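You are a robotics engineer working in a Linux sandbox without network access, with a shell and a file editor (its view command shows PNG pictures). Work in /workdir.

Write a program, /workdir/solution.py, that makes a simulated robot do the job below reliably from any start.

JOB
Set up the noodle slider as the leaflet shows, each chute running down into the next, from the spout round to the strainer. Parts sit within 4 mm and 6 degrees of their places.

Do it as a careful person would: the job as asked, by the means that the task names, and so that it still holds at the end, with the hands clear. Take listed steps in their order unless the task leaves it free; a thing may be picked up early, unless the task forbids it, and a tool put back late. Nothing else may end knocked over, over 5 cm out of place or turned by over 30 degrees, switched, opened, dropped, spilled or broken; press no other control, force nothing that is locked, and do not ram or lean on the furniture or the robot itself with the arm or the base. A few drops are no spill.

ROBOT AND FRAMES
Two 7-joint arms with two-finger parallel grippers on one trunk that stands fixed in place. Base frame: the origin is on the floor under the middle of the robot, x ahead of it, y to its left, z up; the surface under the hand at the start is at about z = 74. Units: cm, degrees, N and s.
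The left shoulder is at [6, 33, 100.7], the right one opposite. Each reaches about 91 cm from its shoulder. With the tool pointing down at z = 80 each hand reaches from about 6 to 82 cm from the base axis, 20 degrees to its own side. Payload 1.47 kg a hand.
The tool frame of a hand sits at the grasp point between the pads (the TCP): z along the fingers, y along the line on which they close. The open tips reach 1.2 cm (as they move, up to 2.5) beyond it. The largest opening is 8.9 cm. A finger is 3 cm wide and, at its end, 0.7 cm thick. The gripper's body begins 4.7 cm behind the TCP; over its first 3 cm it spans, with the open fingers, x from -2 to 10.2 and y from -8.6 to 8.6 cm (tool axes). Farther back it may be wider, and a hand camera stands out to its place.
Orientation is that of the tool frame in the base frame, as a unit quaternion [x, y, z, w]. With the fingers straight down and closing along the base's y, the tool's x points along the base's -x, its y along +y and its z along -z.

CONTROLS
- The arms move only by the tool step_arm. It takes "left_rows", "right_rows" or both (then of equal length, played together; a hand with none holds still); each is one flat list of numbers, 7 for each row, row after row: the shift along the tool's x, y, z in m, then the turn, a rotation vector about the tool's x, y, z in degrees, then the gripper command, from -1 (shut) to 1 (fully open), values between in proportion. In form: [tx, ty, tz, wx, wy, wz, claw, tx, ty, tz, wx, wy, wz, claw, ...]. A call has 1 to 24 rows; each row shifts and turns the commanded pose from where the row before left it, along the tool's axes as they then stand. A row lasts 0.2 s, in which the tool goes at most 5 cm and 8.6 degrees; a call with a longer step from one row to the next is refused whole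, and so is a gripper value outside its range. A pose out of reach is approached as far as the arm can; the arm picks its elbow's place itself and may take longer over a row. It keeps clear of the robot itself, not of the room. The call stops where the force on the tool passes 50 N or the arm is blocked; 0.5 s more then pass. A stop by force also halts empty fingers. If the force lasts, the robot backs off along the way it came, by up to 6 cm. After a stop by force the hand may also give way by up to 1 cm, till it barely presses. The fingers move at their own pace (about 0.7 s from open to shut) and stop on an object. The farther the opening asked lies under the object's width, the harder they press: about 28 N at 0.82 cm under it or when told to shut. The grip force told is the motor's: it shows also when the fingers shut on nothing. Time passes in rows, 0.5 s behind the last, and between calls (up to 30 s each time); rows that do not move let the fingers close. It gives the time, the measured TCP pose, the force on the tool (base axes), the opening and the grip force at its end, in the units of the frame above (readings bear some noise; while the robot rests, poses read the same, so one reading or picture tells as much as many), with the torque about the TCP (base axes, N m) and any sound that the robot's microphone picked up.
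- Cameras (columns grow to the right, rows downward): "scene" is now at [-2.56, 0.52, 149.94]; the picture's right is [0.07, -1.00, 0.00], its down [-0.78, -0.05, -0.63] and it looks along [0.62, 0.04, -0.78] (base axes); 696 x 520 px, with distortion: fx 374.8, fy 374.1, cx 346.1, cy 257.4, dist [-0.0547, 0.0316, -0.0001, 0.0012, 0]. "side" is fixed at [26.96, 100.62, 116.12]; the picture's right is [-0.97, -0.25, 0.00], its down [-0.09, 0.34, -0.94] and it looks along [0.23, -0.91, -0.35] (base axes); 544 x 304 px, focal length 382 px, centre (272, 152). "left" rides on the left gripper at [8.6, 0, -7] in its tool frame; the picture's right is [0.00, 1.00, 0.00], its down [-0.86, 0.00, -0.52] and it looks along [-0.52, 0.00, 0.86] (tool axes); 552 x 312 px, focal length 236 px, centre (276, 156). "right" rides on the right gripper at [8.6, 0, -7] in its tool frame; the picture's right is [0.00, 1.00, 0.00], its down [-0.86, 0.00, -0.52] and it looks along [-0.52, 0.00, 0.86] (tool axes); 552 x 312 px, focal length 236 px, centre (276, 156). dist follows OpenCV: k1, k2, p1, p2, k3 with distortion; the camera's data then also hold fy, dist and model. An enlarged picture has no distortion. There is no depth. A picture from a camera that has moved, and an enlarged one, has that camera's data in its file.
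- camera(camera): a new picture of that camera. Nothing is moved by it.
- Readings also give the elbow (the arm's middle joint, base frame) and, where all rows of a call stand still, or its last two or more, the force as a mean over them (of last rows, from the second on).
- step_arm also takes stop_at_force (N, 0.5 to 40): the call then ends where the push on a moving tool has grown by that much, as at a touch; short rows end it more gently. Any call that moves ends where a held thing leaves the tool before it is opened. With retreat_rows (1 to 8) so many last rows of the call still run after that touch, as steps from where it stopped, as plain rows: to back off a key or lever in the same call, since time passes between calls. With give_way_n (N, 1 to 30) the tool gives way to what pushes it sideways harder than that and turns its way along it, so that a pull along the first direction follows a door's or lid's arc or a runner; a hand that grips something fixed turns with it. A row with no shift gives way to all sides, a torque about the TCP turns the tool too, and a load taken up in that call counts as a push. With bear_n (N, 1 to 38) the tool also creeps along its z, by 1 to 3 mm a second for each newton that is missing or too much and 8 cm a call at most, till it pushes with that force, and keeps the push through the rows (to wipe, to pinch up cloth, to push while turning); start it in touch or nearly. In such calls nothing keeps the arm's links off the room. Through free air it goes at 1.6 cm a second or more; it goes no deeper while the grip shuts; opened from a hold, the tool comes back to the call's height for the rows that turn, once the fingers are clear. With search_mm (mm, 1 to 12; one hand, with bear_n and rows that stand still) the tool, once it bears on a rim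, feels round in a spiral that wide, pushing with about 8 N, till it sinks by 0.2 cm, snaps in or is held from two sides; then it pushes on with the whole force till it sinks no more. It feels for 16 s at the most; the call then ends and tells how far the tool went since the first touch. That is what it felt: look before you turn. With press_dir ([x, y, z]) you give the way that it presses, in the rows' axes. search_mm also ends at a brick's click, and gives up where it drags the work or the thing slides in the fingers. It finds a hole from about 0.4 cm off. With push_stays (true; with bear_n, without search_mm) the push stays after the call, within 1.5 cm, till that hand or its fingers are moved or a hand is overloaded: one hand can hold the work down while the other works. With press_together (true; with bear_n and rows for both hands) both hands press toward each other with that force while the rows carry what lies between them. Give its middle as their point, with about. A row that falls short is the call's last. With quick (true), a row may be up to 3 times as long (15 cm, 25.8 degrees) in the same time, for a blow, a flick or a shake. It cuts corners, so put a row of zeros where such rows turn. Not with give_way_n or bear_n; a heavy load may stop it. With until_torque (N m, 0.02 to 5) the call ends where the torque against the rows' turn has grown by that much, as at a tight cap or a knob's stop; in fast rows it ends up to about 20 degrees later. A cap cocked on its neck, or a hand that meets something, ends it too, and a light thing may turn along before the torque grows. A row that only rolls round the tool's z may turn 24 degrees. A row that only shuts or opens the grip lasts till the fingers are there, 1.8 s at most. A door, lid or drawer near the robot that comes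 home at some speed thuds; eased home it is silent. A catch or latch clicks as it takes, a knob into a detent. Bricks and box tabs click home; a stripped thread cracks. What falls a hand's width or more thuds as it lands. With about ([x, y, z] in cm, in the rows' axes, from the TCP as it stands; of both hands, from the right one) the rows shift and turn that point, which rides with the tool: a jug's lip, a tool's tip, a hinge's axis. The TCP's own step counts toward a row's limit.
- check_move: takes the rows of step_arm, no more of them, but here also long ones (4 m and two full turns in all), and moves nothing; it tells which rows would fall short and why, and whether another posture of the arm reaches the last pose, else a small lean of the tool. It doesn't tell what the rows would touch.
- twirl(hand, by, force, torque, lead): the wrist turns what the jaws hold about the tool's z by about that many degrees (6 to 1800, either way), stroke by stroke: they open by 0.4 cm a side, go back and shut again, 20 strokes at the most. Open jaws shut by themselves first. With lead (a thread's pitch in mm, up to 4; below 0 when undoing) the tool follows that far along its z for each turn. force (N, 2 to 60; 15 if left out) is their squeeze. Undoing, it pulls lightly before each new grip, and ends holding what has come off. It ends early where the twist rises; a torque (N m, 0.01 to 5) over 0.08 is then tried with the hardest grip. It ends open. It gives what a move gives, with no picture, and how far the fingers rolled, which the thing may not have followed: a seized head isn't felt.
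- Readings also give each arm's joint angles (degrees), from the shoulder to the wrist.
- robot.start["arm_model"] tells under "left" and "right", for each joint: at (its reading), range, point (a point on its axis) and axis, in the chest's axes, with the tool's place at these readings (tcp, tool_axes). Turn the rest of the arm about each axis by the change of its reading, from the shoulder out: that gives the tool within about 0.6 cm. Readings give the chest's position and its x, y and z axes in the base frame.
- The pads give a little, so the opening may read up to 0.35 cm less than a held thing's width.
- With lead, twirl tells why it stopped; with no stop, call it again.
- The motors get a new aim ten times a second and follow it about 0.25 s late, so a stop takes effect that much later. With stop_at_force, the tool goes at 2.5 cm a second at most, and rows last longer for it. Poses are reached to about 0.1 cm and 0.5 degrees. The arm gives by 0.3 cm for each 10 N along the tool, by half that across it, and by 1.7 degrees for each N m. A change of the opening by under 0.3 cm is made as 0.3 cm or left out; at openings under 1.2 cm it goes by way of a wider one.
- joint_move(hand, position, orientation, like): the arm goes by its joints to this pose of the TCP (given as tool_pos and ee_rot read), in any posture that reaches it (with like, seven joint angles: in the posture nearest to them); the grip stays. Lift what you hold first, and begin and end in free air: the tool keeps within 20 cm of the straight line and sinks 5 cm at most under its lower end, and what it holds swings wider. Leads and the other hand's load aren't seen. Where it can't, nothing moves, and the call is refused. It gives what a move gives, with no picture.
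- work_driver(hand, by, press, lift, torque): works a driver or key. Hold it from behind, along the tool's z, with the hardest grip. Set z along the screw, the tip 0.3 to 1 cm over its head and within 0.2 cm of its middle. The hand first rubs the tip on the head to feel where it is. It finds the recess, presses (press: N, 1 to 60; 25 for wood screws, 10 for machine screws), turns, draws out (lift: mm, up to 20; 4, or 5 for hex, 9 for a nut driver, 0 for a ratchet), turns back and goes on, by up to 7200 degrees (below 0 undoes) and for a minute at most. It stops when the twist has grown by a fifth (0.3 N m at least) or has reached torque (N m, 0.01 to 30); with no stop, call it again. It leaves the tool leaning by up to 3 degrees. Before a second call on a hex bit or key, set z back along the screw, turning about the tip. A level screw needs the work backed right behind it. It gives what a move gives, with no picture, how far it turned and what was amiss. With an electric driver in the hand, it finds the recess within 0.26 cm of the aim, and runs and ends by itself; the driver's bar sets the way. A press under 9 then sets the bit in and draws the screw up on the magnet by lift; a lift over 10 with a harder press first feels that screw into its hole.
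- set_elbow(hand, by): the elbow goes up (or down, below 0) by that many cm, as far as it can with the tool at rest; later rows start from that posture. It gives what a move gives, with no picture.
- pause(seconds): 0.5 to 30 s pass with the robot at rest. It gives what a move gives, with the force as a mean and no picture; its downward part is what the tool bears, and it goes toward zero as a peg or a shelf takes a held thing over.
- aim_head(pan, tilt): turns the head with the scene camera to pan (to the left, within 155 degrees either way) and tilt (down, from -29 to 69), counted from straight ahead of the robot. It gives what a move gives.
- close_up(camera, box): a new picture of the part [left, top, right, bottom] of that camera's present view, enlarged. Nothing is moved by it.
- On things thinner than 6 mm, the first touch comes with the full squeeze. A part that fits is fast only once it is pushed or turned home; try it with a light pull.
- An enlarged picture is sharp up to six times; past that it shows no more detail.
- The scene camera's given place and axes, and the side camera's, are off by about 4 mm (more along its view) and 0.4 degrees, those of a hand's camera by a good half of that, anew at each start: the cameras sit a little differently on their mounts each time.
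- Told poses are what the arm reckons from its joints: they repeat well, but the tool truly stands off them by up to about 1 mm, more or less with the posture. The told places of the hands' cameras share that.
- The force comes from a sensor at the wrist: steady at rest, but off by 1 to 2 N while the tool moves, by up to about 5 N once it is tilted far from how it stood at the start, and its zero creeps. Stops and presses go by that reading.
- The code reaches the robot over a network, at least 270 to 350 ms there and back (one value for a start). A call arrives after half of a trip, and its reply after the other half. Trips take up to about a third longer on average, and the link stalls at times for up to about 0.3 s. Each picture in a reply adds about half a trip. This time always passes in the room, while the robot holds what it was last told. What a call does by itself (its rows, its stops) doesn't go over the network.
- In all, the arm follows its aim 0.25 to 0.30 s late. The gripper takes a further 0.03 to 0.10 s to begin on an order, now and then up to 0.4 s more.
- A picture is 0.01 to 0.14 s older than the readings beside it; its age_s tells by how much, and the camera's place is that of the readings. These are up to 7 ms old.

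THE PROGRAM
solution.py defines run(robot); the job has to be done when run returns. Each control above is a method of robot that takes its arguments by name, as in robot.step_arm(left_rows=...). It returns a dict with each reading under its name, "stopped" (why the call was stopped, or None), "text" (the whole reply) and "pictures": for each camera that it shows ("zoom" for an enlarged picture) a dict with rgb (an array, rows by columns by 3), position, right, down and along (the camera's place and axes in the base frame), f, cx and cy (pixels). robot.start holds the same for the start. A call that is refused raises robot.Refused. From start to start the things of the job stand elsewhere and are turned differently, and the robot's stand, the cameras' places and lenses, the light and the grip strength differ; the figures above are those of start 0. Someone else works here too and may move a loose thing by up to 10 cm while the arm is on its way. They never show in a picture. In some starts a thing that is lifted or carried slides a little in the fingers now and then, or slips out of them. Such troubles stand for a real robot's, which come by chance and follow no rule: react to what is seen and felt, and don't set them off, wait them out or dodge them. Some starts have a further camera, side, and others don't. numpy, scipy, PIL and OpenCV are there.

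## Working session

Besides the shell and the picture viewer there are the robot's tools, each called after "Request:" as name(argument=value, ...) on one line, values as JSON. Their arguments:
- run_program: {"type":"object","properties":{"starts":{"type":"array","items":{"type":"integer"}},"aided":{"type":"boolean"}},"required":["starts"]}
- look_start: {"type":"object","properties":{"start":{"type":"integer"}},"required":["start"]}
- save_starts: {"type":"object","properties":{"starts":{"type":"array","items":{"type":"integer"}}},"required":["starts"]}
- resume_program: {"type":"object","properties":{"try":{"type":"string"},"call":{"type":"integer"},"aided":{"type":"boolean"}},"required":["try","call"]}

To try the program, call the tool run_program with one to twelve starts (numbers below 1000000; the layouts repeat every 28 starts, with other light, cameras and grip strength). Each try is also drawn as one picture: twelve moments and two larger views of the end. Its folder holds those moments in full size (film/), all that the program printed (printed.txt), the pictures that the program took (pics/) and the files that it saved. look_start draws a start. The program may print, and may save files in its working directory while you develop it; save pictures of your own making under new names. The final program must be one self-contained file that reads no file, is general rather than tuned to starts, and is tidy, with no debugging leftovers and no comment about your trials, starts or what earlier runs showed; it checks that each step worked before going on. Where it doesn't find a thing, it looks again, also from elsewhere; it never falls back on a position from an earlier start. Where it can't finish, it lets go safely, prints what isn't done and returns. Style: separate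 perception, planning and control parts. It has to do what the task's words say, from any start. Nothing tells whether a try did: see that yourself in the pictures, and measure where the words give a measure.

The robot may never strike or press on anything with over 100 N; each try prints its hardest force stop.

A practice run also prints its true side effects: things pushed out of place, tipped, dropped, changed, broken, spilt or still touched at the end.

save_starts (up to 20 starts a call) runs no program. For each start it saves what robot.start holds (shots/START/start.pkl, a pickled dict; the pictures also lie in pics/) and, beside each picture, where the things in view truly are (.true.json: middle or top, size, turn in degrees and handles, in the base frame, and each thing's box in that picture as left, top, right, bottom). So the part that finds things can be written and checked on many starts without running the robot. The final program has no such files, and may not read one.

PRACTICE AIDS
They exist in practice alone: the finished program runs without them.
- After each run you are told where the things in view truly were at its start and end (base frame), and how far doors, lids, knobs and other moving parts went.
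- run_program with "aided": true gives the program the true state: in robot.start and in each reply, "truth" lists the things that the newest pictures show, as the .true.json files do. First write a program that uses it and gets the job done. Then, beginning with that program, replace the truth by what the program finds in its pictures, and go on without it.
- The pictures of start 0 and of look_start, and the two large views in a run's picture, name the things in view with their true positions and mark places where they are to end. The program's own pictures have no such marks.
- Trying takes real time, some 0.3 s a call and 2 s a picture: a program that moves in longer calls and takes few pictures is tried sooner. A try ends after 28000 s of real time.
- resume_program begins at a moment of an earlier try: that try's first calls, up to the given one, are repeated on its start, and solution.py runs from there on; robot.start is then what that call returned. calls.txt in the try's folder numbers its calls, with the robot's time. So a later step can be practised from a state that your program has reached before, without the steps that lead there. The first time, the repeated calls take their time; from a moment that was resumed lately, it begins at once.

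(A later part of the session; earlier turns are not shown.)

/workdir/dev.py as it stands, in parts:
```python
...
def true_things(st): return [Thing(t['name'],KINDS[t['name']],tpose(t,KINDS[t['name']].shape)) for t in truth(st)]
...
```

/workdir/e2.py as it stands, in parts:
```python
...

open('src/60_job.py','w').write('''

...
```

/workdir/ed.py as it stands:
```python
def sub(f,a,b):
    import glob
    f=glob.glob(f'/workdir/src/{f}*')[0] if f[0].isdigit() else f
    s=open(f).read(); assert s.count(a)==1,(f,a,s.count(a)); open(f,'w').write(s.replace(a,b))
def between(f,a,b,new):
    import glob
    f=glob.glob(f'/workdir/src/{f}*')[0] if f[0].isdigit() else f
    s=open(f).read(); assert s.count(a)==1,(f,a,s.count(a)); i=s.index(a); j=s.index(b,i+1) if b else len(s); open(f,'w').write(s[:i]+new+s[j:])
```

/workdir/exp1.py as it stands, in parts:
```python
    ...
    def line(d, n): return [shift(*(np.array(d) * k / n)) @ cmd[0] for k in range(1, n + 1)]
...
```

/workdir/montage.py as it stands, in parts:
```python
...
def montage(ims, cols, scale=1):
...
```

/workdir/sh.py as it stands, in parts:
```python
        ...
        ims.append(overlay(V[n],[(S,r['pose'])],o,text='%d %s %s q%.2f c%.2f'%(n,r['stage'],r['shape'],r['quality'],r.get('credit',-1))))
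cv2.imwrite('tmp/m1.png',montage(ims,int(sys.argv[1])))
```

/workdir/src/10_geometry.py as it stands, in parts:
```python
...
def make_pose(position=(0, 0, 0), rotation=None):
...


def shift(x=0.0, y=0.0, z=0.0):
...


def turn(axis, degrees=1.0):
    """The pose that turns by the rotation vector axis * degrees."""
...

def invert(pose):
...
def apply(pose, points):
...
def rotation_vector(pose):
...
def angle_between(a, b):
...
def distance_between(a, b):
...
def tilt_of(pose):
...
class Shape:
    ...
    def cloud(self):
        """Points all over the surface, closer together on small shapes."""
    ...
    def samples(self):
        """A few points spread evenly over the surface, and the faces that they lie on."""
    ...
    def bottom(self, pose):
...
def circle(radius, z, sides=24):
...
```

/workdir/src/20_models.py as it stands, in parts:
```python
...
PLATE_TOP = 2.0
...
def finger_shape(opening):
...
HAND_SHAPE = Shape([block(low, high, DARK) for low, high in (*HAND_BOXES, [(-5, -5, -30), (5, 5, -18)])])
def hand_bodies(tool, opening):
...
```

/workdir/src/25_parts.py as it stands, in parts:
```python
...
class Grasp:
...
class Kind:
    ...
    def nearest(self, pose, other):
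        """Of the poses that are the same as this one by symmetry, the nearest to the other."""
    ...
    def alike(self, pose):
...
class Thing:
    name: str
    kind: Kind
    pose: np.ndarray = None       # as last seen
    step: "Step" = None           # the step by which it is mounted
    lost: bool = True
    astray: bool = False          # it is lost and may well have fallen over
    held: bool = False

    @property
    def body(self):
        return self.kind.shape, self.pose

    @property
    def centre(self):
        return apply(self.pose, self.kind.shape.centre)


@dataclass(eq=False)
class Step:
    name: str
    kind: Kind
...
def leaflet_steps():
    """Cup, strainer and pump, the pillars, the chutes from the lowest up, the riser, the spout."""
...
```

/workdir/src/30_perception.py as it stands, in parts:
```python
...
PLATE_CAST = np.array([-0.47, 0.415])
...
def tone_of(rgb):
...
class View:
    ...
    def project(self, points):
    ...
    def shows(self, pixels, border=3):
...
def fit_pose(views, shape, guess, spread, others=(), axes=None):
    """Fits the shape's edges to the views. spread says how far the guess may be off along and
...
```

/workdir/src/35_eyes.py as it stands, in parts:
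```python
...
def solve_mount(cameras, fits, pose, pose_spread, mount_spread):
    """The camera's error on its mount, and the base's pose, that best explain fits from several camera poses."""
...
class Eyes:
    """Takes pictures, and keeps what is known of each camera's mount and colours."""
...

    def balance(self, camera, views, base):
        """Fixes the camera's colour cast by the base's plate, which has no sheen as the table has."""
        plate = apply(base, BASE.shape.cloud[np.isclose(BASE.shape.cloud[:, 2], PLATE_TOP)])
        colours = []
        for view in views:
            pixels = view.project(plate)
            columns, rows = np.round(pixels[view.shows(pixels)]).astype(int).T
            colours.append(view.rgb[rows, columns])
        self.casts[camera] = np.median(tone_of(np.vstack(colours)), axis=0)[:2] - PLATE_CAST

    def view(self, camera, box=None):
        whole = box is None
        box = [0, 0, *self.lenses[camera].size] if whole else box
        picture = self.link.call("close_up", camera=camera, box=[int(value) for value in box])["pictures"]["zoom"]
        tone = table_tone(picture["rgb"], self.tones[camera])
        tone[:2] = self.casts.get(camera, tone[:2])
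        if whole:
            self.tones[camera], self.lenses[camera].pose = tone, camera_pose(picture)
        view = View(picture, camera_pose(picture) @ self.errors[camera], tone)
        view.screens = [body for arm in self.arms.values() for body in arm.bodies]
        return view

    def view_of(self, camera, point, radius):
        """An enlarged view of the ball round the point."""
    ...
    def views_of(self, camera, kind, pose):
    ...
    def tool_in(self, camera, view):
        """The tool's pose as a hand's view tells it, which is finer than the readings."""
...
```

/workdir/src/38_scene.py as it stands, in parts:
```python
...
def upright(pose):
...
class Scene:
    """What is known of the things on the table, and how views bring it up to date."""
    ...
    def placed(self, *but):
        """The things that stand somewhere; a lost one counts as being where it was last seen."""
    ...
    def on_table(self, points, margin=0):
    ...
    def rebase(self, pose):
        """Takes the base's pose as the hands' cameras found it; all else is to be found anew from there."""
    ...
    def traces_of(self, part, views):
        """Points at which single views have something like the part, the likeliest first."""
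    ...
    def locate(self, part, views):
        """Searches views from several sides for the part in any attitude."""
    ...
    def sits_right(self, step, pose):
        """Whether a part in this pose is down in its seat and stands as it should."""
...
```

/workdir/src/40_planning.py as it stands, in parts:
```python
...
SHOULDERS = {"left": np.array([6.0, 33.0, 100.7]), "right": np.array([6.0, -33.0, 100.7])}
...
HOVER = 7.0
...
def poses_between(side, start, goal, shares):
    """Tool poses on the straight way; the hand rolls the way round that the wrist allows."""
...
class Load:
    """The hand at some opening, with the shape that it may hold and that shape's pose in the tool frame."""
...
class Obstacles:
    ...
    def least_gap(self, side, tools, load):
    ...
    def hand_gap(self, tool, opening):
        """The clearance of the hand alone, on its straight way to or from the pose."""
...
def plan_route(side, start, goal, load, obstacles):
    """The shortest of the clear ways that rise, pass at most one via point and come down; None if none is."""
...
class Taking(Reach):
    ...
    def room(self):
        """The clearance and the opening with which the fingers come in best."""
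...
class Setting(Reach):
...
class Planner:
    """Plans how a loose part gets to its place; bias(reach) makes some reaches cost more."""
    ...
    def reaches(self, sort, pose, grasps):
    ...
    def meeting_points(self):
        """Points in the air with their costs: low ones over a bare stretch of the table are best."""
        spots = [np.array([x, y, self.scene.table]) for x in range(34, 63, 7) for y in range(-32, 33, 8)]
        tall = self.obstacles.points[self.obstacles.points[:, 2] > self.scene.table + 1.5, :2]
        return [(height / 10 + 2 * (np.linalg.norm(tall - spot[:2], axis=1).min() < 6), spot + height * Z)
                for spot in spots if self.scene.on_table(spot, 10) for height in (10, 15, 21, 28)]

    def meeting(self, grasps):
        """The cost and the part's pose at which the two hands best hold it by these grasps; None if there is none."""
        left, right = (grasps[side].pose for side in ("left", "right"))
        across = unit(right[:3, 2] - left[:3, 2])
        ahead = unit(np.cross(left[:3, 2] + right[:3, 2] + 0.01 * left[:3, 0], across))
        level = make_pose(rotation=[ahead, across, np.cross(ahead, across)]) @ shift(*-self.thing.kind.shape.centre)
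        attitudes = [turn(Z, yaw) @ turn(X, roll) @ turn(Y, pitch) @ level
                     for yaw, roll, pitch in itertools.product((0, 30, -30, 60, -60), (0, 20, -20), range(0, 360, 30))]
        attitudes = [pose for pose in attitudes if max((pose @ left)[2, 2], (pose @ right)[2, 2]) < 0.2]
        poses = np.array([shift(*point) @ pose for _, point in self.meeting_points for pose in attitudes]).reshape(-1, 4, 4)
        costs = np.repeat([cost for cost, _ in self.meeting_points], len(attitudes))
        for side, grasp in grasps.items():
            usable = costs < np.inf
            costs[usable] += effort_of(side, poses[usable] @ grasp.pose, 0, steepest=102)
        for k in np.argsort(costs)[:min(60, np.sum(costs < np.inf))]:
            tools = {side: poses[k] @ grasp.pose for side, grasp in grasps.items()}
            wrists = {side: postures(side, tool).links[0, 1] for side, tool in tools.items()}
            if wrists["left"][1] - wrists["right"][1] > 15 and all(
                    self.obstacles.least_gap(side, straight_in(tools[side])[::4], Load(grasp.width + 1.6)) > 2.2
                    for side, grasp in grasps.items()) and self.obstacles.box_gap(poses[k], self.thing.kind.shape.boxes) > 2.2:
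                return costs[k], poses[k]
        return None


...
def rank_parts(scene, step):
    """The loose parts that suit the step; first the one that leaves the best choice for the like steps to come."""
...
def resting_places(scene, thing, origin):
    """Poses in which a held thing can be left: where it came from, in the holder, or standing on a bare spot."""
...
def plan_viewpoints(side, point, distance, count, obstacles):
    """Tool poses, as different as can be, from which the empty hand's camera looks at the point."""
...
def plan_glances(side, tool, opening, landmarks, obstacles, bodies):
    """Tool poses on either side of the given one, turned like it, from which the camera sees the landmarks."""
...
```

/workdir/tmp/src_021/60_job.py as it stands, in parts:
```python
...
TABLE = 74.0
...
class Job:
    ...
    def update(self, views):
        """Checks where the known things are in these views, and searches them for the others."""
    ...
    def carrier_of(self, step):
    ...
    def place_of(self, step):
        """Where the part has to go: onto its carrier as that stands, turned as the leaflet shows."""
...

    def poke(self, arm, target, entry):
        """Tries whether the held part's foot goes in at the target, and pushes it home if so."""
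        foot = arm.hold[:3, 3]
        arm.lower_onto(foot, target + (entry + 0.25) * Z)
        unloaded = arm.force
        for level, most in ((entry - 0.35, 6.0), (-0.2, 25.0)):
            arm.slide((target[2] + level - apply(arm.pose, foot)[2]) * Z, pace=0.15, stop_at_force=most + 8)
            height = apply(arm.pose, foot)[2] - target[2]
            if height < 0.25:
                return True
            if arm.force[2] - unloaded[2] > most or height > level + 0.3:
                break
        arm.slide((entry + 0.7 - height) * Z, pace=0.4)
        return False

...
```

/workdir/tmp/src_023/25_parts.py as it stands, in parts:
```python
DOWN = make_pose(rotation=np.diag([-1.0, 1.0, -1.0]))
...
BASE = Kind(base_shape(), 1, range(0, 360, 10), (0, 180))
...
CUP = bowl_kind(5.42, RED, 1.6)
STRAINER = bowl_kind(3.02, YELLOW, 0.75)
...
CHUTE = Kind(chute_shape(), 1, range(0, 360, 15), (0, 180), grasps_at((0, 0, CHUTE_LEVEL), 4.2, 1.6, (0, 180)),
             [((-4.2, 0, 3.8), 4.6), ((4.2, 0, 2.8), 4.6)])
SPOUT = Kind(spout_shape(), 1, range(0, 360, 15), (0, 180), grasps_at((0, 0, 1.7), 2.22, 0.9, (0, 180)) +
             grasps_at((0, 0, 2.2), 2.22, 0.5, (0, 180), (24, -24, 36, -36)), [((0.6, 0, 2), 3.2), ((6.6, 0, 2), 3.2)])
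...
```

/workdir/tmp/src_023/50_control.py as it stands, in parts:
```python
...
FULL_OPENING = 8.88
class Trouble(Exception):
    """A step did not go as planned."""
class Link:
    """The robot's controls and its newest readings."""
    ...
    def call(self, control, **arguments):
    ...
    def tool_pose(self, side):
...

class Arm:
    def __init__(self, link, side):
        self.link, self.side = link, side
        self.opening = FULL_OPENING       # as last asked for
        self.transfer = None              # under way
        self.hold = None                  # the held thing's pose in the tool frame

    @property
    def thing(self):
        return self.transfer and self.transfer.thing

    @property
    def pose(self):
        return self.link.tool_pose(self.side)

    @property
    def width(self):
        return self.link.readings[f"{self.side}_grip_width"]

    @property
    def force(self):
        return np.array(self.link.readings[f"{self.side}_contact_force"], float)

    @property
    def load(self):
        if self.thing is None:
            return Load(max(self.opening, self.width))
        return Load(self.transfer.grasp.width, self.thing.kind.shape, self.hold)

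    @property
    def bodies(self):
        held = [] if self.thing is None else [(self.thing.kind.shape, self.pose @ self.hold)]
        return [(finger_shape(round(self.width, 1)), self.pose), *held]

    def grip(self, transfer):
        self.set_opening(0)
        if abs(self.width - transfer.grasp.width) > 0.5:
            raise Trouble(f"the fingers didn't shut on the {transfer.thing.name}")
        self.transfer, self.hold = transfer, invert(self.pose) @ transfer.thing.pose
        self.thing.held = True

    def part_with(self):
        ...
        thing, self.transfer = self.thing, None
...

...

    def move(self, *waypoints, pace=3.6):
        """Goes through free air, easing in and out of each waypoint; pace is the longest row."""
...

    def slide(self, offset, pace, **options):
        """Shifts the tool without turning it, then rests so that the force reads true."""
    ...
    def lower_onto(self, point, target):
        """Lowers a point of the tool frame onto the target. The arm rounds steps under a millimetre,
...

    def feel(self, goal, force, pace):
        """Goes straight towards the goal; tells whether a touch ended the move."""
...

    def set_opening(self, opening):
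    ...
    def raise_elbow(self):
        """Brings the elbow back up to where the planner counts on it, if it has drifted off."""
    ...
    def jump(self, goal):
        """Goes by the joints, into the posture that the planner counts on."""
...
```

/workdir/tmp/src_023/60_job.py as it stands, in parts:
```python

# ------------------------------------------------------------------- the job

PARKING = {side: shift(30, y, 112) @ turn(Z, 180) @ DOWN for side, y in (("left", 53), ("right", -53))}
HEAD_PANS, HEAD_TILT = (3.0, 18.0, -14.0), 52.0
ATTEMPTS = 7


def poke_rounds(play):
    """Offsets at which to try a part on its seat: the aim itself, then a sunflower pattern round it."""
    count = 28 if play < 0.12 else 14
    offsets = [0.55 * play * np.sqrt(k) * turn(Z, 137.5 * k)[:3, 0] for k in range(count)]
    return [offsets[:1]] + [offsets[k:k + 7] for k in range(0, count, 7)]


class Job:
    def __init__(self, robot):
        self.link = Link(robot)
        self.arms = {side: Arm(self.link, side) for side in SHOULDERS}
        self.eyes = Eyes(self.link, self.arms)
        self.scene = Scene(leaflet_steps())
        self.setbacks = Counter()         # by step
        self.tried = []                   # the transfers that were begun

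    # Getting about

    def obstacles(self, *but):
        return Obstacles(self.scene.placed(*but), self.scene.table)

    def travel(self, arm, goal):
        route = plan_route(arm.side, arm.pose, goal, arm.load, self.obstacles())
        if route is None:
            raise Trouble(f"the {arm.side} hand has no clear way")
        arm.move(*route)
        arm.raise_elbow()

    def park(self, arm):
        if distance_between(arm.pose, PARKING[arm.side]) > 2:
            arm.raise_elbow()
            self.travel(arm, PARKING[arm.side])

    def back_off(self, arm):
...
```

```bash
cd /workdir && cat > tmp/edit_b.py <<'EOF'
from ed import *
import re,glob
sub('40', '''        poses = np.array([shift(*point) @ pose for _, point in self.meeting_points for pose in attitudes]).reshape(-1, 4, 4)
        costs = np.repeat([cost for cost, _ in self.meeting_points], len(attitudes))
''', '''        costs, points = zip(*self.meeting_points)
        costs, poses = np.repeat(costs, len(attitudes)), (np.array(points)[:, None] @ np.reshape(attitudes, (-1, 4, 4))).reshape(-1, 4, 4)
''')
sub('40', "< 6), spot + height * Z)", "< 6), shift(*spot + height * Z))")
sub('25', '''    held: bool = False
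''', '''    held_by: "Arm" = None
''')
sub('25', '''        return apply(self.pose, self.kind.shape.centre)
''', '''        return apply(self.pose, self.kind.shape.centre)

    @property
    def stands(self):
        return not (self.astray or self.held_by) and tilt_of(self.pose) < 3
''')
for f in glob.glob('src/[34]*.py'):
    s=open(f).read(); open(f,'w').write(re.sub(r'\.held\b','.held_by',s))

between('50', "class Arm:", "    def move(self", '''class Arm:
    def __init__(self, link, side):
        self.link, self.side = link, side
        self.opening = FULL_OPENING       # as last asked for
        self.thing = None                 # what it holds
        self.hold = None                  # that thing's pose in the tool frame,
        self.girth = None                 # its width between the pads,
        self.origin = None                # and where it lay, unless it came from the other hand

    @property
    def pose(self):
        return self.link.tool_pose(self.side)

    @property
    def width(self):
        return self.link.readings[f"{self.side}_grip_width"]

    @property
    def upward_force(self):
        return self.link.readings[f"{self.side}_contact_force"][2]

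    @property
    def load(self):
        return Load(self.girth, self.thing.kind.shape, self.hold) if self.thing else Load(max(self.opening, self.width))

    @property
    def bodies(self):
        """Its fingers and what they hold."""
        held = [(self.thing.kind.shape, self.pose @ self.hold)] if self.thing else []
        return [(finger_shape(round(self.width, 1)), self.pose), *held]

    def grip(self, thing, girth):
        self.set_opening(0)
        if abs(self.width - girth) > 0.5:
            raise Trouble(f"the fingers didn't shut on the {thing.name}")
        self.thing, self.hold, self.girth = thing, invert(self.pose) @ thing.pose, girth
        self.origin, thing.held_by = None if thing.held_by else thing.pose, self

    def part_with(self):
        """Notes that this hand no longer holds its thing, and gives that."""
        thing, self.thing = self.thing, None
        if thing.held_by is self:
            thing.pose, thing.held_by = self.pose @ self.hold, None
        return thing

    def play(self, poses, **options):
        """Leads the tool through the poses, one to a row; tells why it stopped, or None."""
        claw = 2 * self.opening / FULL_OPENING - 1
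        for chunk in np.array_split(np.array(poses), -(-len(poses) // 24)):
            steps = [invert(a) @ b for a, b in zip([self.pose, *chunk], chunk)]
            rows = [float(value) for step in steps for value in (*step[:3, 3] / 100, *rotation_vector(step), claw)]
            stopped = self.link.call("step_arm", **{f"{self.side}_rows": rows}, **options)["stopped"]
            if self.thing and ("left the tool" in str(stopped) or self.width < self.girth - 0.7):
                thing = self.part_with()
                thing.pose, thing.lost, thing.astray = shift(z=TABLE - thing.kind.shape.bottom(thing.pose)) @ thing.pose, True, True
                raise Trouble(f"the {thing.name} slipped out of the fingers")
            if stopped:
                return stopped
            if distance_between(self.pose, chunk[-1]) > 1.2 or angle_between(self.pose, chunk[-1]) > 3:
                return "it fell short"
        return None

''')
between('50', "    def poke(self", "    def feel(", '''    def poke(self, target, entry, most_unloaded):
        """Lowers the held part's foot onto the target in short steps, minding the force. It pushes the part
        home if it goes in, and else comes back up. Gives the height at which it was borne; 0 for home."""
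        foot = self.hold[:3, 3]
        self.lower_onto(foot, target + (entry + 0.45) * Z)
        unloaded, sunk = min(self.upward_force, most_unloaded), 0
        while sunk < entry + 1.4:
            step = 0.25 if sunk else 0.45
            self.slide(-step * Z, pace=0.15)
            sunk += step
            height, push = apply(self.pose, foot)[2] - target[2], self.upward_force - unloaded
            if push > (3 if height > 0.62 * entry else 10):
                break
        home = push > 3 and height < min(0.35, 0.7 * entry)
        self.slide((max(0.04 * push, 0.12) if home else sunk + 0.3) * Z, pace=0.4)
        return 0 if home else height + 0.02 * push

    def insert(self, tool, offsets):
        """Tries the held part at offsets from where this tool pose puts it, as long as it comes down on the
        seat's rim; tells whether it went home."""
        entry, target = self.thing.kind.entry, (tool @ self.hold)[:3, 3]
        if self.feel(shift(z=entry + 0.9) @ tool, force=5, pace=0.5):
            self.slide(1.0 * Z, pace=0.5)
            return False
        self.slide(0 * Z, pace=1)
        most_unloaded = self.upward_force + 1.5
        for offset in offsets:
            height = self.poke(target + offset, entry, most_unloaded)
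            if height == 0 or abs(height - entry) > 0.5:
                break
        return height == 0

''')
open('src/60_job.py','w').write('''

# ------------------------------------------------------------------- the job

PARKING = {side: shift(30, y, 112) @ turn(Z, 180) @ DOWN for side, y in (("left", 53), ("right", -53))}
HEAD_PANS, HEAD_TILT = (3.0, 18.0, -14.0), 52.0
ATTEMPTS = 8


def poke_rounds(kind):
    """Twists and offsets at which to try a part on its seat: the aim itself, then a sunflower pattern round it."""
    offsets = [0.55 * kind.play * np.sqrt(k) * turn(Z, 137.5 * k)[:3, 0] for k in range(42 if kind.play < 0.12 else 14)]
    return [(0, offsets[:1])] + [(twist, offsets[k:k + 7]) for k in range(0, len(offsets), 7) for twist in kind.twists]


class Job:
    def __init__(self, robot):
        self.link = Link(robot)
        self.arms = {side: Arm(self.link, side) for side in SHOULDERS}
        self.eyes = Eyes(self.link, self.arms)
        self.scene = Scene(leaflet_steps())
        self.calibrated = False
        self.plan = None                  # under way
        self.failed = []                  # the reaches of plans that were broken off
        self.setbacks = Counter()         # by step

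    # Getting about

    def partner(self, arm):
        return next(other for other in self.arms.values() if other is not arm)

    def obstacles(self, arm=None, but=None):
        """All that stands about but one thing and, for an arm, the other hand with what that holds."""
        bodies, level = [thing.body for thing in self.scene.placed(but)], self.scene.table
        if arm:
            other = self.partner(arm)
            bodies += [(HAND_SHAPE, other.pose), *other.bodies[:1 if other.thing is but else 2]]
        return Obstacles(bodies, min(level, but.kind.shape.bottom(but.pose)) if but else level)

    def travel(self, arm, goal):
        route = plan_route(arm.side, arm.pose, goal, arm.load, self.obstacles(arm))
        if route is None:
            raise Trouble(f"the {arm.side} hand has no clear way")
        arm.move(*route)
        arm.raise_elbow()

    def park(self, arm):
        if distance_between(arm.pose, PARKING[arm.side]) > 2:
            arm.raise_elbow()
            self.travel(arm, PARKING[arm.side])

    # Looking

    def scene_views(self):
        middle = np.array([50, 0, TABLE + 3]) if self.scene.base.pose is None else self.scene.base.centre
        return [self.eyes.view("scene")] + [self.eyes.view_of("scene", middle + (3, y, 0), 25) for y in (-32, 5, 38)]

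    def survey(self):
        """Looks over the table with the hands out of the way, and with the head turned too if something is lost."""
        for arm in self.arms.values():
            self.park(arm)
        for pan in HEAD_PANS:
            self.link.call("aim_head", pan=pan, tilt=HEAD_TILT)
            self.scene.update(self.scene_views())
            if not any(thing.lost and not thing.astray for thing in (self.scene.base, *self.scene.parts)):
                break
        if self.scene.base.lost:
            raise Trouble("the base is nowhere to be seen")

    def search(self, part):
        """Looks for a lost part with the hands: where the head sees something like it, where it was, and then all over."""
        self.link.call("aim_head", pan=HEAD_PANS[0], tilt=HEAD_TILT)
        last = self.scene.base.centre if part.pose is None else part.centre
        lookouts = [np.array([x, y, self.scene.table]) for x in (38, 62) for y in (-48, -24, 0, 24, 48)]
        lookouts.sort(key=lambda point: np.linalg.norm(point - last))
        visited = []
        for point in self.scene.traces_of(part, self.scene_views()[1:]) + [last] + lookouts:
            if part.lost and all(np.linalg.norm(point - other) > 8 for other in visited):
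                visited.append(point)
                if views := self.views_round(point):
                    self.scene.locate(part, views)
        for arm in self.arms.values():
            self.park(arm)

    def views_round(self, point):
        """Views of the point from three sides, by the hand that gets at it best."""
        obstacles, sides = self.obstacles(), sorted(SHOULDERS, key=lambda side: np.linalg.norm(point - SHOULDERS[side]))
        options = [(side, plan_viewpoints(side, point, distance, 3, obstacles)) for distance in (30, 38) for side in sides]
        side, tools = max(options, key=lambda option: len(option[1]))
        arm, views = self.arms[side], []
        self.park(self.partner(arm))
        arm.opening = FULL_OPENING
        for tool in tools:
            with suppress(Trouble):
                self.travel(arm, tool)
                views.append(self.eyes.view(side))
        return views

    def calibrate(self):
        """Finds the errors of the cameras' mounts and colours, and the table's height, from views of the base."""
        base, poses = self.scene.base, []
        others = self.scene.bodies(base)
        for side, arm in self.arms.items():
            views, fits = [], []
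            for tool in plan_viewpoints(side, base.centre, 31, 4, self.obstacles()):
                self.travel(arm, tool)
                view = self.eyes.view(side)
                fit = fit_pose([view], BASE.shape, base.pose, (0.7, 0.7, 0.5, 0.6, 0.6, 1), others)
                if fit.quality > 0.6:
                    views.append(view)
                    fits.append(fit)
            if len(fits) < 2:
                raise Trouble("the base doesn't show well")
            poses.append(self.eyes.calibrate(side, views, fits, upright(base.pose), (1, 1, 0.15, 0.03, 0.03, 2), (0.3, 0.3)))
            self.park(arm)
        self.scene.rebase(upright(np.mean(poses, axis=0)))
        self.eyes.view("scene")
        view = self.eyes.view_of("scene", base.centre, 15)
        fit = fit_pose([view], BASE.shape, base.pose, (0.8, 0.8, 0.8, 0.6, 0.6, 1), others)
        if fit.quality > 0.6:
            self.eyes.calibrate("scene", [view], [fit], base.pose, np.full(6, 0.01), (0.5, 0.45))
        self.calibrated = True

    def measure(self, arm, thing, guesses, spread):
        return self.scene.measure(thing, self.eyes.views_of(arm.side, thing.kind, guesses[0]), guesses, spread)

    def measure_hold(self, arm):
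        """Sees how the held part sits in the fingers; tells whether it showed."""
        views = self.eyes.views_of(arm.side, arm.thing.kind, arm.pose @ arm.hold)
        hold = self.scene.measure_hold(arm.thing.kind, views, self.eyes.tool_in(arm.side, views[0]), arm.hold)
        if hold is not None:
            arm.hold = hold
        arm.thing.pose = arm.pose @ arm.hold
        return hold is not None

    def measure_seat(self, step, setting):
        """Looks at the step's seat from two sides, with the empty hand turned as it will set the part in."""
        arm, carrier = self.arms[setting.side], self.scene.carrier_of(step)
        seat = apply(self.scene.place_of(step), (0, 0, step.kind.entry / 2))
        corners = apply(carrier.pose, carrier.kind.shape.corners)
        landmarks = corners[np.linalg.norm(corners - seat, axis=1) < 3.8]
        nearby = [thing.body for thing in self.scene.placed() if np.linalg.norm(thing.centre - seat) < 22]
        arm.opening, views = 1.5, []
        glances = plan_glances(arm.side, setting.above, arm.opening, landmarks, self.obstacles(), nearby)
        for tool in sorted(glances, key=lambda tool: distance_between(tool, arm.pose)):
            self.travel(arm, tool)
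            views.append(self.eyes.view_of(arm.side, seat, 4.5))
        if not self.scene.measure_seat(step, views, seat):
            raise Trouble(f"the seat for the {step.name} isn't where it should be")

    # Choosing how

    def bias(self, reach):
        """Reaches like those that failed cost more, and so do changes to the plan that is under way."""
        cost = 0.5 * sum(map(reach.resembles, self.failed))
        if self.plan:
            planned = self.plan.taking if isinstance(reach, Taking) else self.plan.setting
            cost += angle_between(reach.tool, planned.tool) / 60 + 3 * (reach.side != planned.side)
        return cost

    def planner(self, part, step):
        return Planner(self.scene, part, self.scene.base.pose @ step.place, self.obstacles(but=part), self.bias)

    def make_plan(self, parts, step):
        """Plans for the first of the parts that one hand can bring to the step's place, or else two."""
        planners = [self.planner(part, step) for part in parts]
        for way, planner in itertools.product((Planner.direct, Planner.by_handover), planners):
            if plan := way(planner):
                self.plan = plan
                return plan
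        raise Trouble("no grasp takes the part to its place")

    # Moving parts

    def approach(self, taking, revise):
        """Brings the hand before the part and looks at it from there, till revise() gives a taking from about there."""
        thing = taking.thing
        for look in range(5):
            arm, hover = self.arms[taking.side], taking.tool @ shift(z=-HOVER)
            if not thing.held_by:
                self.park(self.partner(arm))
            arm.opening = taking.room[1]
            if look and distance_between(hover, arm.pose) < 2 and angle_between(hover, arm.pose) < 12:
                arm.move(hover)
                return taking
            self.travel(arm, hover)
            spread = (0.35, 0.35, 0.12, 0.3, 0.3, 10) if thing.stands else (0.4, 0.4, 0.4, 3, 3, 10)
            if not self.measure(arm, thing, [thing.pose] if look or thing.held_by else thing.kind.alike(thing.pose), spread):
                raise Trouble(f"the {thing.name} isn't where it should be")
            taking = revise()
        raise Trouble(f"the {thing.name} doesn't stay in its place")

    def take(self, taking, revise):
        """Grips the part and gives the arm that holds it."""
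        taking = self.approach(taking, revise)
        arm, thing = self.arms[taking.side], taking.thing
        if arm.feel(taking.tool, force=6, pace=0.5):
            if distance_between(arm.pose, taking.tool) > 0.5:
                raise Trouble(f"the fingers met something before the {thing.name}")
            arm.slide(-0.2 * arm.pose[:3, 2], pace=0.2)
        elif self.measure(arm, thing, [thing.pose], (0.2, 0.2, 0.1, 0.3, 0.3, 2) if thing.stands else (0.2, 0.2, 0.2, 1.5, 1.5, 3)):
            if distance_between(arm.pose, thing.pose @ taking.grasp.pose) > 0.08:
                arm.move(thing.pose @ taking.grasp.pose)
        elif thing.stands:
            raise Trouble(f"the {thing.name} is no longer between the fingers")
        arm.grip(thing, taking.grasp.width)
        thing.lost = False
        return arm

    def hand_over(self, giver, step):
        """Passes the held part to the other hand, in a grasp with which that can set it in."""
        thing, taker = giver.thing, self.partner(giver)
        self.measure_hold(giver)
        handover = self.planner(thing, step).handover(giver.side, Grasp(invert(giver.hold), giver.girth))
        if handover is None:
            raise Trouble(f"the {taker.side} hand can't take over the {thing.name}")
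        self.plan.setting = handover.setting
        self.travel(giver, handover.pose @ invert(giver.hold))
        self.measure_hold(giver)

        def taking():
            reach = Taking(taker.side, thing, handover.grasp, thing.pose @ handover.grasp.pose, self.obstacles(taker, thing))
            if reach.cost == np.inf:
                raise Trouble(f"the {taker.side} hand has no room at the {thing.name}")
            return reach

        self.take(taking(), taking)
        self.let_go(giver)
        self.park(giver)
        return taker

    def set_in(self, arm, goal):
        """Brings the held part to the goal, from straight above; where it doesn't go in, it feels round."""
        kind, name = arm.thing.kind, arm.thing.name
        self.measure_hold(arm)
        self.travel(arm, shift(z=kind.lift) @ goal @ invert(arm.hold))
        for number, (twist, offsets) in enumerate(poke_rounds(kind)):
            if not self.measure_hold(arm) and number > 1:
                raise Trouble(f"the {name} doesn't show well in the fingers")
            tool = goal @ turn(Z, twist) @ invert(arm.hold)
            if self.obstacles().least_gap(arm.side, [tool], Load(arm.width)) < 0.01:
                raise Trouble(f"the fingers have no room to set the {name} in")
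            if arm.insert(tool, offsets):
                self.measure_hold(arm)
                if arm.thing.pose[2, 3] < goal[2, 3] + 0.5 and tilt_of(invert(goal) @ arm.thing.pose) < 3.5:
                    return
                arm.slide((kind.entry + 1.0) * Z, pace=0.4)
        raise Trouble(f"the {name} doesn't go in")

    def let_go(self, arm):
        """Opens the fingers as far as there is room, draws the hand back and gives the thing that it held."""
        thing, obstacles = arm.part_with(), self.obstacles(arm)
        openings = arm.width + np.array([1.6, 1.0, 0.6, 0.4])
        arm.set_opening(max(openings, key=lambda opening: min(obstacles.hand_gap(arm.pose, opening), 0.3)))
        arm.move(arm.pose @ shift(z=-2.5), arm.pose @ shift(z=-HOVER), pace=1.2)
        return thing

    def mount(self, step):
        parts = rank_parts(self.scene, step)
        if not parts:
            self.setbacks[step] += 2
            raise Trouble("the part is nowhere to be seen")
        part = self.make_plan(parts, step).taking.thing
        self.measure_seat(step, self.plan.setting)
        arm = self.take(self.plan.taking, lambda: self.make_plan([part], step).taking)
        arm.move(shift(z=part.kind.lift) @ arm.pose, pace=0.8)
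        if arm.side != self.plan.setting.side:
            arm = self.hand_over(arm, step)
        goal = part.kind.nearest(self.scene.place_of(step), self.plan.setting.tool @ arm.hold)
        self.set_in(arm, goal)
        if tilt_of(step.sags[0]) > 1:
            # Eased most of the way into its sag, it doesn't tip over with a jolt.
            arm.move(poses_between(arm.side, arm.pose, part.pose @ step.sags[0] @ invert(arm.hold), [0.8])[0], pace=0.2)
        self.let_go(arm)
        if not self.measure(arm, part, [goal @ sag for sag in step.sags], (0.25, 0.25, 0.3, 1.5, 1.5, 3)):
            raise Trouble(f"the {part.name} doesn't show in its place")
        if not self.scene.sits_right(step, part.pose):
            raise Trouble(f"the {part.name} doesn't sit right")
        part.pose, part.step, part.astray = part.kind.nearest(part.pose, self.scene.base.pose @ step.place), step, False

    # Setbacks

    def back_off(self, arm):
        """Frees an empty hand from what it was at, and parks it."""
        if distance_between(arm.pose, PARKING[arm.side]) > 2:
            if arm.opening < arm.width + 0.2:
                arm.set_opening(arm.width + 1.0)
            if self.obstacles(arm).least_gap(arm.side, [arm.pose], arm.load) < 2:
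                arm.slide(-4 * arm.pose[:3, 2], pace=1.2)
            self.park(arm)

    def put_down(self, arm):
        """Leaves the held part in a resting place or, failing that, on whatever is under the hand."""
        thing = arm.thing
        arm.slide(thing.kind.lift * Z, pace=0.8)
        self.measure_hold(arm)
        grasp, obstacles = Grasp(invert(arm.hold), arm.girth), self.obstacles()
        places = (place for place in resting_places(self.scene, thing, arm.origin)
                  if any(s.side == arm.side and s.cost < np.inf for s in Setting.options(thing, place, [grasp], obstacles)))
        for place in itertools.islice(places, 2):
            with suppress(Trouble):
                self.set_in(arm, place)
                self.let_go(arm)
            if arm.thing is None:
                return
        arm.feel(shift(z=self.scene.table - thing.kind.shape.bottom(arm.pose @ arm.hold)) @ arm.pose, force=4, pace=0.5)
        self.let_go(arm)
        thing.lost = thing.astray = True

    def recover(self):
        """Ends whatever was under way, with both hands empty and parked."""
        for arm in sorted(self.arms.values(), key=lambda arm: arm.thing is not None):
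            with suppress(Trouble):
                if arm.thing:
                    self.put_down(arm)
            with suppress(Trouble):
                if arm.thing is None:
                    self.back_off(arm)

    # From start to end

    def prepare(self):
        for arm in self.arms.values():
            arm.slide(max(107 - arm.pose[2, 3], 0) * Z, pace=3)
            arm.jump(PARKING[arm.side])
        self.survey()
        self.calibrate()

    def assemble(self):
        """Takes the steps in their order, looking over the table before each and after the last."""
        step = self.scene.steps[0]
        for _ in range(3 * len(self.scene.steps) + ATTEMPTS):
            self.plan = None
            try:
                if not self.calibrated:
                    self.prepare()
                self.survey()
                for part in self.scene.parts:
                    if part.lost:
                        self.search(part)
                if not self.scene.undone():
                    return
                step = self.scene.undone()[0]
                self.mount(step)
            except Trouble as trouble:
                print(f"At the {step.name}: {trouble}.")
                self.setbacks[step] += 1
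                self.failed += [self.plan.taking, self.plan.setting] if self.plan else []
                for part in self.scene.parts:
                    part.astray |= part.lost and self.setbacks[step] > 1
                self.recover()
                if self.setbacks[step] >= ATTEMPTS:
                    return


def run(robot):
    job = Job(robot)
    job.assemble()
    job.recover()
    undone = ", ".join(step.name for step in job.scene.undone())
    print(f"Not done: {undone}." if undone else "The noodle slider is set up.")
''')
between('35', "    def balance(", "    def view(", '''    def calibrate(self, camera, views, fits, base, base_spread, mount_spread):
        """Corrects the camera's mount by fits of the base, and gives the base's pose. The colour cast is taken
        from the base's plate, which has no sheen as the table has."""
        error, base = solve_mount([view.pose for view in views], fits, base, base_spread, mount_spread)
        plate, colours = BASE.shape.cloud[np.isclose(BASE.shape.cloud[:, 2], PLATE_TOP)], []
        for view, fit in zip(views, fits):
            pixels = view.project(apply(fit.pose, plate))
            columns, rows = np.round(pixels[view.shows(pixels)]).astype(int).T
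            colours.append(view.rgb[rows, columns])
        self.errors[camera] = self.errors[camera] @ error
        self.casts[camera] = np.median(tone_of(np.vstack(colours)), axis=0)[:2] - PLATE_CAST
        return base

''')
EOF
./py tmp/edit_b.py && python -c "import dev" && echo ok
cat > t5.py <<'EOF'
from dev import *
import sys
def true_scene(st):
    sc=Scene(leaflet_steps())
    for t in true_things(st):
        m=next(x for x in sc.fixtures+sc.parts if x.kind is t.kind and x.pose is None); m.pose,m.lost=t.pose,False
    c=sc.fixtures[1]; c.pose,c.lost=shift(sc.base.pose[0,3]+33.4,-54.9,74)@turn(Z,88),False
    return sc
def fakejob(sc):
    j=Job.__new__(Job); j.scene=sc; j.failed=[]; j.plan=None; return j
def slant(T): return 180-tilt_of(T)
if __name__=='__main__':
  for st in map(int,sys.argv[1:]):
    sc=true_scene(st); job=fakejob(sc); line=[]; t0=time.time()
    for step in sc.steps:
        parts=rank_parts(sc,step); job.plan=None
        if not parts:
            p=next(x for x in sc.parts if x.kind is step.kind and x.step is None); p.pose,p.step,p.lost=sc.base.pose@step.place,step,False; line.append('-'); continue
        try: pl=job.make_plan(parts,step)
        except Trouble: line.append('NONE'); p=parts[0]; p.pose,p.step=sc.base.pose@step.place,step; continue
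        tk,se=pl.taking,pl.setting; ob=job.obstacles()
        seat=apply(sc.place_of(step),(0,0,step.kind.entry/2)); car=sc.carrier_of(step); cs=apply(car.pose,car.kind.shape.corners); lm=cs[np.linalg.norm(cs-seat,axis=1)<3.8]
        gl=plan_glances(se.side,se.above,1.5,lm,ob,[t.body for t in sc.placed() if np.linalg.norm(t.centre-seat)<22])
        r=len(gl)==2 and plan_route(se.side,PARKING[se.side],gl[0],Load(1.5),ob) and plan_route(se.side,gl[0],gl[1],Load(1.5),ob) and plan_route(tk.side,gl[1] if tk.side==se.side else PARKING[tk.side],tk.tool@shift(z=-HOVER),Load(tk.room[1]),ob)
        line.append('%s%s%.1f/%.0f%s%s'%(tk.side[0],'' if tk.side==se.side else '>',pl.cost,slant(se.tool),'' if tk.room[1]-tk.grasp.width>2 else 'n','' if r else 'NOROUTE%d'%len(gl)))
        tk.thing.pose,tk.thing.step=sc.base.pose@step.place,step
    print(st,*line,'t%.0f'%(time.time()-t0),flush=True)
EOF
(python t5.py 0 1 2 3 4 5 6 > tmp/o1.txt 2>&1 &  python t5.py 7 8 9 10 11 12 13 > tmp/o2.txt 2>&1; wait); cat tmp/o1.txt tmp/o2.txt
```

```text
ok
0 l0.0/0 l2.3/0 l2.1/0 l1.1/0 l0.0/0 l0.0/0 l1.3/12 l0.8/0 r0.3/0 r0.3/0 r0.3/0 l0.0/0 l3.2/0 t10
1 l0.0/0 r2.3/0 l1.9/0 l2.2/12 l0.0/0 r0.1/0 l1.4/12 r2.6/12 l0.8/12 r0.3/0 r0.2/0 l0.0/0 l3.8/0 t11
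2 l0.5/12 l2.5/0 l1.9/0 l1.2/0 l0.0/0 l0.0/0 l1.2/12 r1.6/0n r0.9/0 r0.0/0 r0.6/0 l0.0/0 l3.5/0 t10
3 r0.5/12 r2.3/0 l2.0/0 r1.2/0 l0.0/0 l0.0/0 l1.4/12 l0.0/0 r0.5/0 r1.2/0n r0.2/0 l0.0/0 l3.3/0 t11
4 l0.0/0 l2.6/0 l2.1/0 l1.2/0 l0.0/0 l0.0/0 l1.2/12 l0.2/0 r0.2/0 r1.8/0n r0.3/0 l0.0/0 r3.0/0 t10
5 l0.0/0 l2.3/0 r2.0/0 l1.2/0 l0.0/0 l0.0/0 l1.3/12 r0.4/0 r1.2/0n r1.6/0n r0.5/0 l0.0/0 l3.7/0 t10
6 r0.0/0 r2.9/12 r2.4/12 l1.4/0 l0.0/0 l0.0/0 l1.2/12 r0.4/0 r0.2/0 r1.3/0n l0.8/12 l0.0/0 l3.3/0 t11
7 l0.1/0 l2.3/0 r1.9/0 l1.1/0 l0.0/0 l0.0/0 l1.4/12 l0.8/12 r0.2/0 r0.3/0 r0.9/0 l0.0/0 r4.2/24 t10
8 l0.1/0 l2.3/0 l1.9/0 r1.1/0 l0.0/0 l0.0/0 l1.5/12 r0.0/0 r0.2/0 l0.0/0 r0.4/0 l0.0/0 l4.6/0n t10
9 l0.1/0 l2.5/0 l1.9/0 l2.2/0 l0.0/0 l0.5/12 l1.4/12 r0.3/0 r0.2/0 r0.7/12 r0.3/0 l0.0/0 l3.1/0 t8
10 l0.0/0 r2.3/0 l2.6/0 r1.2/0 l0.0/0 l0.0/0 l1.3/12 l2.0/12n r1.6/0 r1.9/0n r0.3/0 l0.0/0 r3.0/0 t11
11 l0.1/0 l3.0/12 l2.0/0 l1.1/0 l0.5/12 l1.2/12 l2.2/24 r1.1/0 r0.2/0 r0.3/0 r0.2/0 l0.5/0 l3.0/0 t8
12 l0.0/0 l2.3/0 r1.9/0 l1.4/0 l0.1/0 r0.5/12 l2.4/24 r0.6/0 r0.6/0 r0.1/0 r0.4/0 l0.0/0 l3.0/0 t9
13 l0.0/0 l2.3/0 l2.0/0 r1.2/0 l0.1/0 r1.0/24 l2.3/24 r0.6/0 r0.5/0 r0.5/0 r0.3/0 l0.2/0 l3.6/0 t9
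```

```bash
cd /workdir && cat > tmp/ho.py <<'EOF'
from t5 import *
from scipy.spatial import ConvexHull
def stable(kind):
    S=kind.shape; H=ConvexHull(S.corners); com=S.samples[0].mean(0) if kind in (CHUTE,SPOUT) else S.centre*(1,1,0.9 if kind in (CUP,STRAINER) else 1)
    out=[]
    groups={}
    for eq,simp in zip(H.equations,H.simplices): groups.setdefault(tuple(np.round(eq,2)),[]).append((eq,simp))
    for g in groups.values():
        eq=g[0][0]; n=eq[:3]; p=com-(n@com+eq[3])*n
        for _,simp in g:
            a,b,c=S.corners[simp]; w=np.linalg.lstsq(np.array([b-a,c-a]).T,p-a,rcond=None)[0]
            if w.min()>-0.02 and w.sum()<1.02:
                R=Rotation.align_vectors([-Z],[n])[0].as_matrix(); T=make_pose(rotation=R)@shift(*-S.centre); out.append(shift(z=-S.bottom(T))@T); break
    return out
if __name__=='__main__':
  seed=int(sys.argv[1]); rng=np.random.default_rng(seed)
  for idx in map(int,sys.argv[3:]):
    line=[]
    for rep in range(int(sys.argv[2])):
        st=int(rng.integers(14)); sc=true_scene(st); job=fakejob(sc)
        for s in sc.steps[:idx]:
            p=next(x for x in sc.parts if x.kind is s.kind and x.step is None); p.pose,p.step=sc.base.pose@s.place,s
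        step=sc.steps[idx]; p=next(x for x in sc.parts if x.kind is step.kind and x.step is None)
        A=stable(p.kind); A=[a for a in A if a[2,2]<0.95]; ob=job.obstacles(but=p); o=p.centre; g=(sc.base.pose@step.place)[:3,3]
        for _ in range(300):
            a=A[rng.integers(len(A))]; c=o+rng.uniform()*(g-o)+rng.normal(size=3)*4
            onb=np.all(np.abs(apply(invert(sc.base.pose),c)[:2])<(14,9.5))
            T=shift(c[0],c[1],74+2.02*onb)@turn(Z,rng.uniform(0,360))@a
            pts=ob.points[ob.points[:,2]>T[2,3]*0+74+2.1*onb]; 
            from scipy.spatial import cKDTree
            if cKDTree(pts).query(apply(T,p.kind.shape.cloud))[0].min()>0.4 and sc.on_table(c,3): break
        p.pose,p.astray=T,True; t0=time.time()
        try: pl=job.make_plan([p],step)
        except Trouble: line.append('NONE(%d,%s,z%.1f,%s)'%(st,apply(invert(sc.base.pose),p.centre)[:2].round().astype(int).tolist(),T[2,2],'b'*int(onb))); pickle.dump((st,idx,T),open(f'tmp/none_{seed}_{idx}_{rep}.pkl','wb')); continue
        tk,se=pl.taking,pl.setting; t1=time.time()-t0; tag=''
        ob=job.obstacles()
        if not plan_route(tk.side,PARKING[tk.side],tk.tool@shift(z=-HOVER),Load(tk.room[1]),ob): tag+='R1'
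        if tk.side!=se.side:
            h=job.planner(p,step).handover(tk.side,tk.grasp); ob=job.obstacles(but=p); A_=h.pose@tk.grasp.pose; B_=h.pose@h.grasp.pose
            if not plan_route(tk.side,tk.above,A_,Load(tk.grasp.width,p.kind.shape,invert(tk.grasp.pose)),ob): tag+='R2'
            B=[t.body for t in sc.placed(p)]
            if not plan_route(se.side,PARKING[se.side],B_@shift(z=-HOVER),Load(h.grasp.width+2.4),Obstacles(B+hand_bodies(A_,tk.grasp.width)+[(p.kind.shape,h.pose)],74)): tag+='R3'
            if not plan_route(tk.side,A_@shift(z=-HOVER),PARKING[tk.side],Load(tk.grasp.width+1.6),Obstacles(B+hand_bodies(B_,h.grasp.width)+[(p.kind.shape,h.pose)],74)): tag+='R4'
            if not plan_route(se.side,B_,h.setting.above,Load(h.grasp.width,p.kind.shape,invert(h.grasp.pose)),ob): tag+='R5'
            line.append('%s%.0f+%.0f/s%.0f,%.0f,%.0f/h%.0f/t%.0f%s'%(tk.side[0],tk.cost,h.cost,slant(tk.tool),slant(A_),slant(B_),apply(h.pose,p.kind.shape.centre)[2]-74,t1,tag))
        else: line.append('D%s%.0f/s%.0f%s'%(tk.side[0],pl.cost,slant(tk.tool),tag))
    print(step.name[:14],*line,flush=True)
EOF
(./py tmp/ho.py 1 5 0 1 2 3 > tmp/o1.txt 2>&1 &  ./py tmp/ho.py 2 5 4 6 8 11 12 > tmp/o2.txt 2>&1; wait); cat tmp/o1.txt tmp/o2.txt
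```

```text
dipping cup Dr4/s37 r3+5/s10,45,45/h10/t7 NONE(5,[-32, 3],z0.1,) NONE(11,[-18, -4],z0.1,) Dl4/s37
strainer Dl8/s56 l2+7/s13,45,45/h10/t15 l1+7/s13,45,45/h10/t5 NONE(5,[-18, -6],z0.2,) Dl7/s32
pump Dl8/s42 l2+7/s0,45,45/h10/t2 l1+6/s0,45,45/h10/t4 l2+11/s30,75,75/h15/t2R3R5 r0+7/s0,45,45/h10/t3
shortest pilla r3+8/s17,49,49/h15/t20 NONE(1,[-39, 21],z0.0,) NONE(11,[-18, -4],z0.0,) l3+8/s17,55,55/h10/t20 r3+8/s13,49,49/h10/t24
tallest pillar l2+3/s0,45,45/h10/t2 r2+3/s27,38,38/h15/t6 l3+6/s60,60,60/h10/t3 r2+3/s0,45,45/h10/t7 l2+3/s0,45,45/h10/t3
short pillar r2+3/s0,45,45/h10/t3 NONE(2,[-5, 8],z0.0,b) r2+3/s0,45,45/h10/t4R5 r3+4/s15,43,43/h10/t15 r3+4/s15,53,53/h15/t5
chute on the s r3+10/s30,97,57/h15/t4 Dl2/s1 NONE(3,[21, -1],z0.2,) r3+8/s53,91,51/h10/t2 r2+5/s14,45,45/h10/t1
riser pipe l2+3/s0,45,45/h15/t7 l2+4/s0,45,45/h15/t6 l2+3/s0,45,45/h15/t8 l2+7/s60,66,66/h21/t10 r2+4/s0,45,45/h15/t9
spout l5+4/s60,41,41/h10/t1 r3+4/s60,25,25/h10/t1 r2+6/s4,50,50/h10/t2 r2+7/s4,50,50/h10/t2 r3+4/s60,28,28/h10/t0
```

```bash
cd /workdir && cat > tmp/why.py <<'EOF'
from t5 import *
def setup(st,idx,T):
    sc=true_scene(st); job=fakejob(sc)
    for s in sc.steps[:idx]:
        p=next(x for x in sc.parts if x.kind is s.kind and x.step is None); p.pose,p.step=sc.base.pose@s.place,s
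    step=sc.steps[idx]; p=next(x for x in sc.parts if x.kind is step.kind and x.step is None); p.pose,p.astray=T,True
    return sc,job,step,p
def top(sc,p,text):
    im=np.zeros((330,330,3),np.uint8); c=p.centre
    for t in sc.placed():
        P=apply(t.pose,t.kind.shape.cloud); P=P[np.argsort(P[:,2])]
        for q in P[np.abs(P-c)[:,:2].max(1)<15]:
            h=min(255,int(60+(q[2]-74)*22)); cv2.circle(im,(int(165-(q[1]-c[1])*11),int(165-(q[0]-c[0])*11)),2,(0,h,255) if t is p else (h,h,h),-1)
    cv2.putText(im,text,(3,14),0,.45,(0,255,255),1); return im
if __name__=='__main__':
  ims=[]
  for f in sorted(glob.glob('tmp/none_*.pkl')):
    sc,job,step,p=setup(*load(f)); pl=job.planner(p,step)
    tk=pl.reaches(Taking,p.pose,p.kind.pinches+p.kind.grasps); ok=[t for t in tk if t.cost<np.inf]
    print(f,p.name,p.centre,len(tk),len(ok),sorted(round(t.cost,1) for t in ok)[:5]); ims.append(top(sc,p,f[9:]+' %d'%len(ok)))
  cv2.imwrite('tmp/m1.png',montage(ims,4))
EOF
./py tmp/why.py
```

```text
tmp/none_1_0_2.pkl dipping cup [52.85 31.96 76.49] 69 1 [np.float64(3.7)]
tmp/none_1_0_3.pkl dipping cup [50.9   8.15 76.49] 85 0 []
tmp/none_1_1_3.pkl strainer [44.65 18.02 76.46] 104 0 []
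tmp/none_1_3_1.pkl shortest pillar [66.47 28.57 75.14] 130 3 [np.float64(1.9), np.float64(2.2), np.float64(2.6)]
tmp/none_1_3_2.pkl shortest pillar [51.74  8.45 75.14] 313 4 [np.float64(3.7), np.float64(3.7), np.float64(4.0), np.float64(5.0)]
tmp/none_2_6_1.pkl short pillar [58.21  5.04 77.16] 528 4 [np.float64(2.8), np.float64(3.7), np.float64(3.7), np.float64(4.0)]
tmp/none_2_8_2.pkl chute [ 43.9  -26.46  75.76] 17 0 []
```

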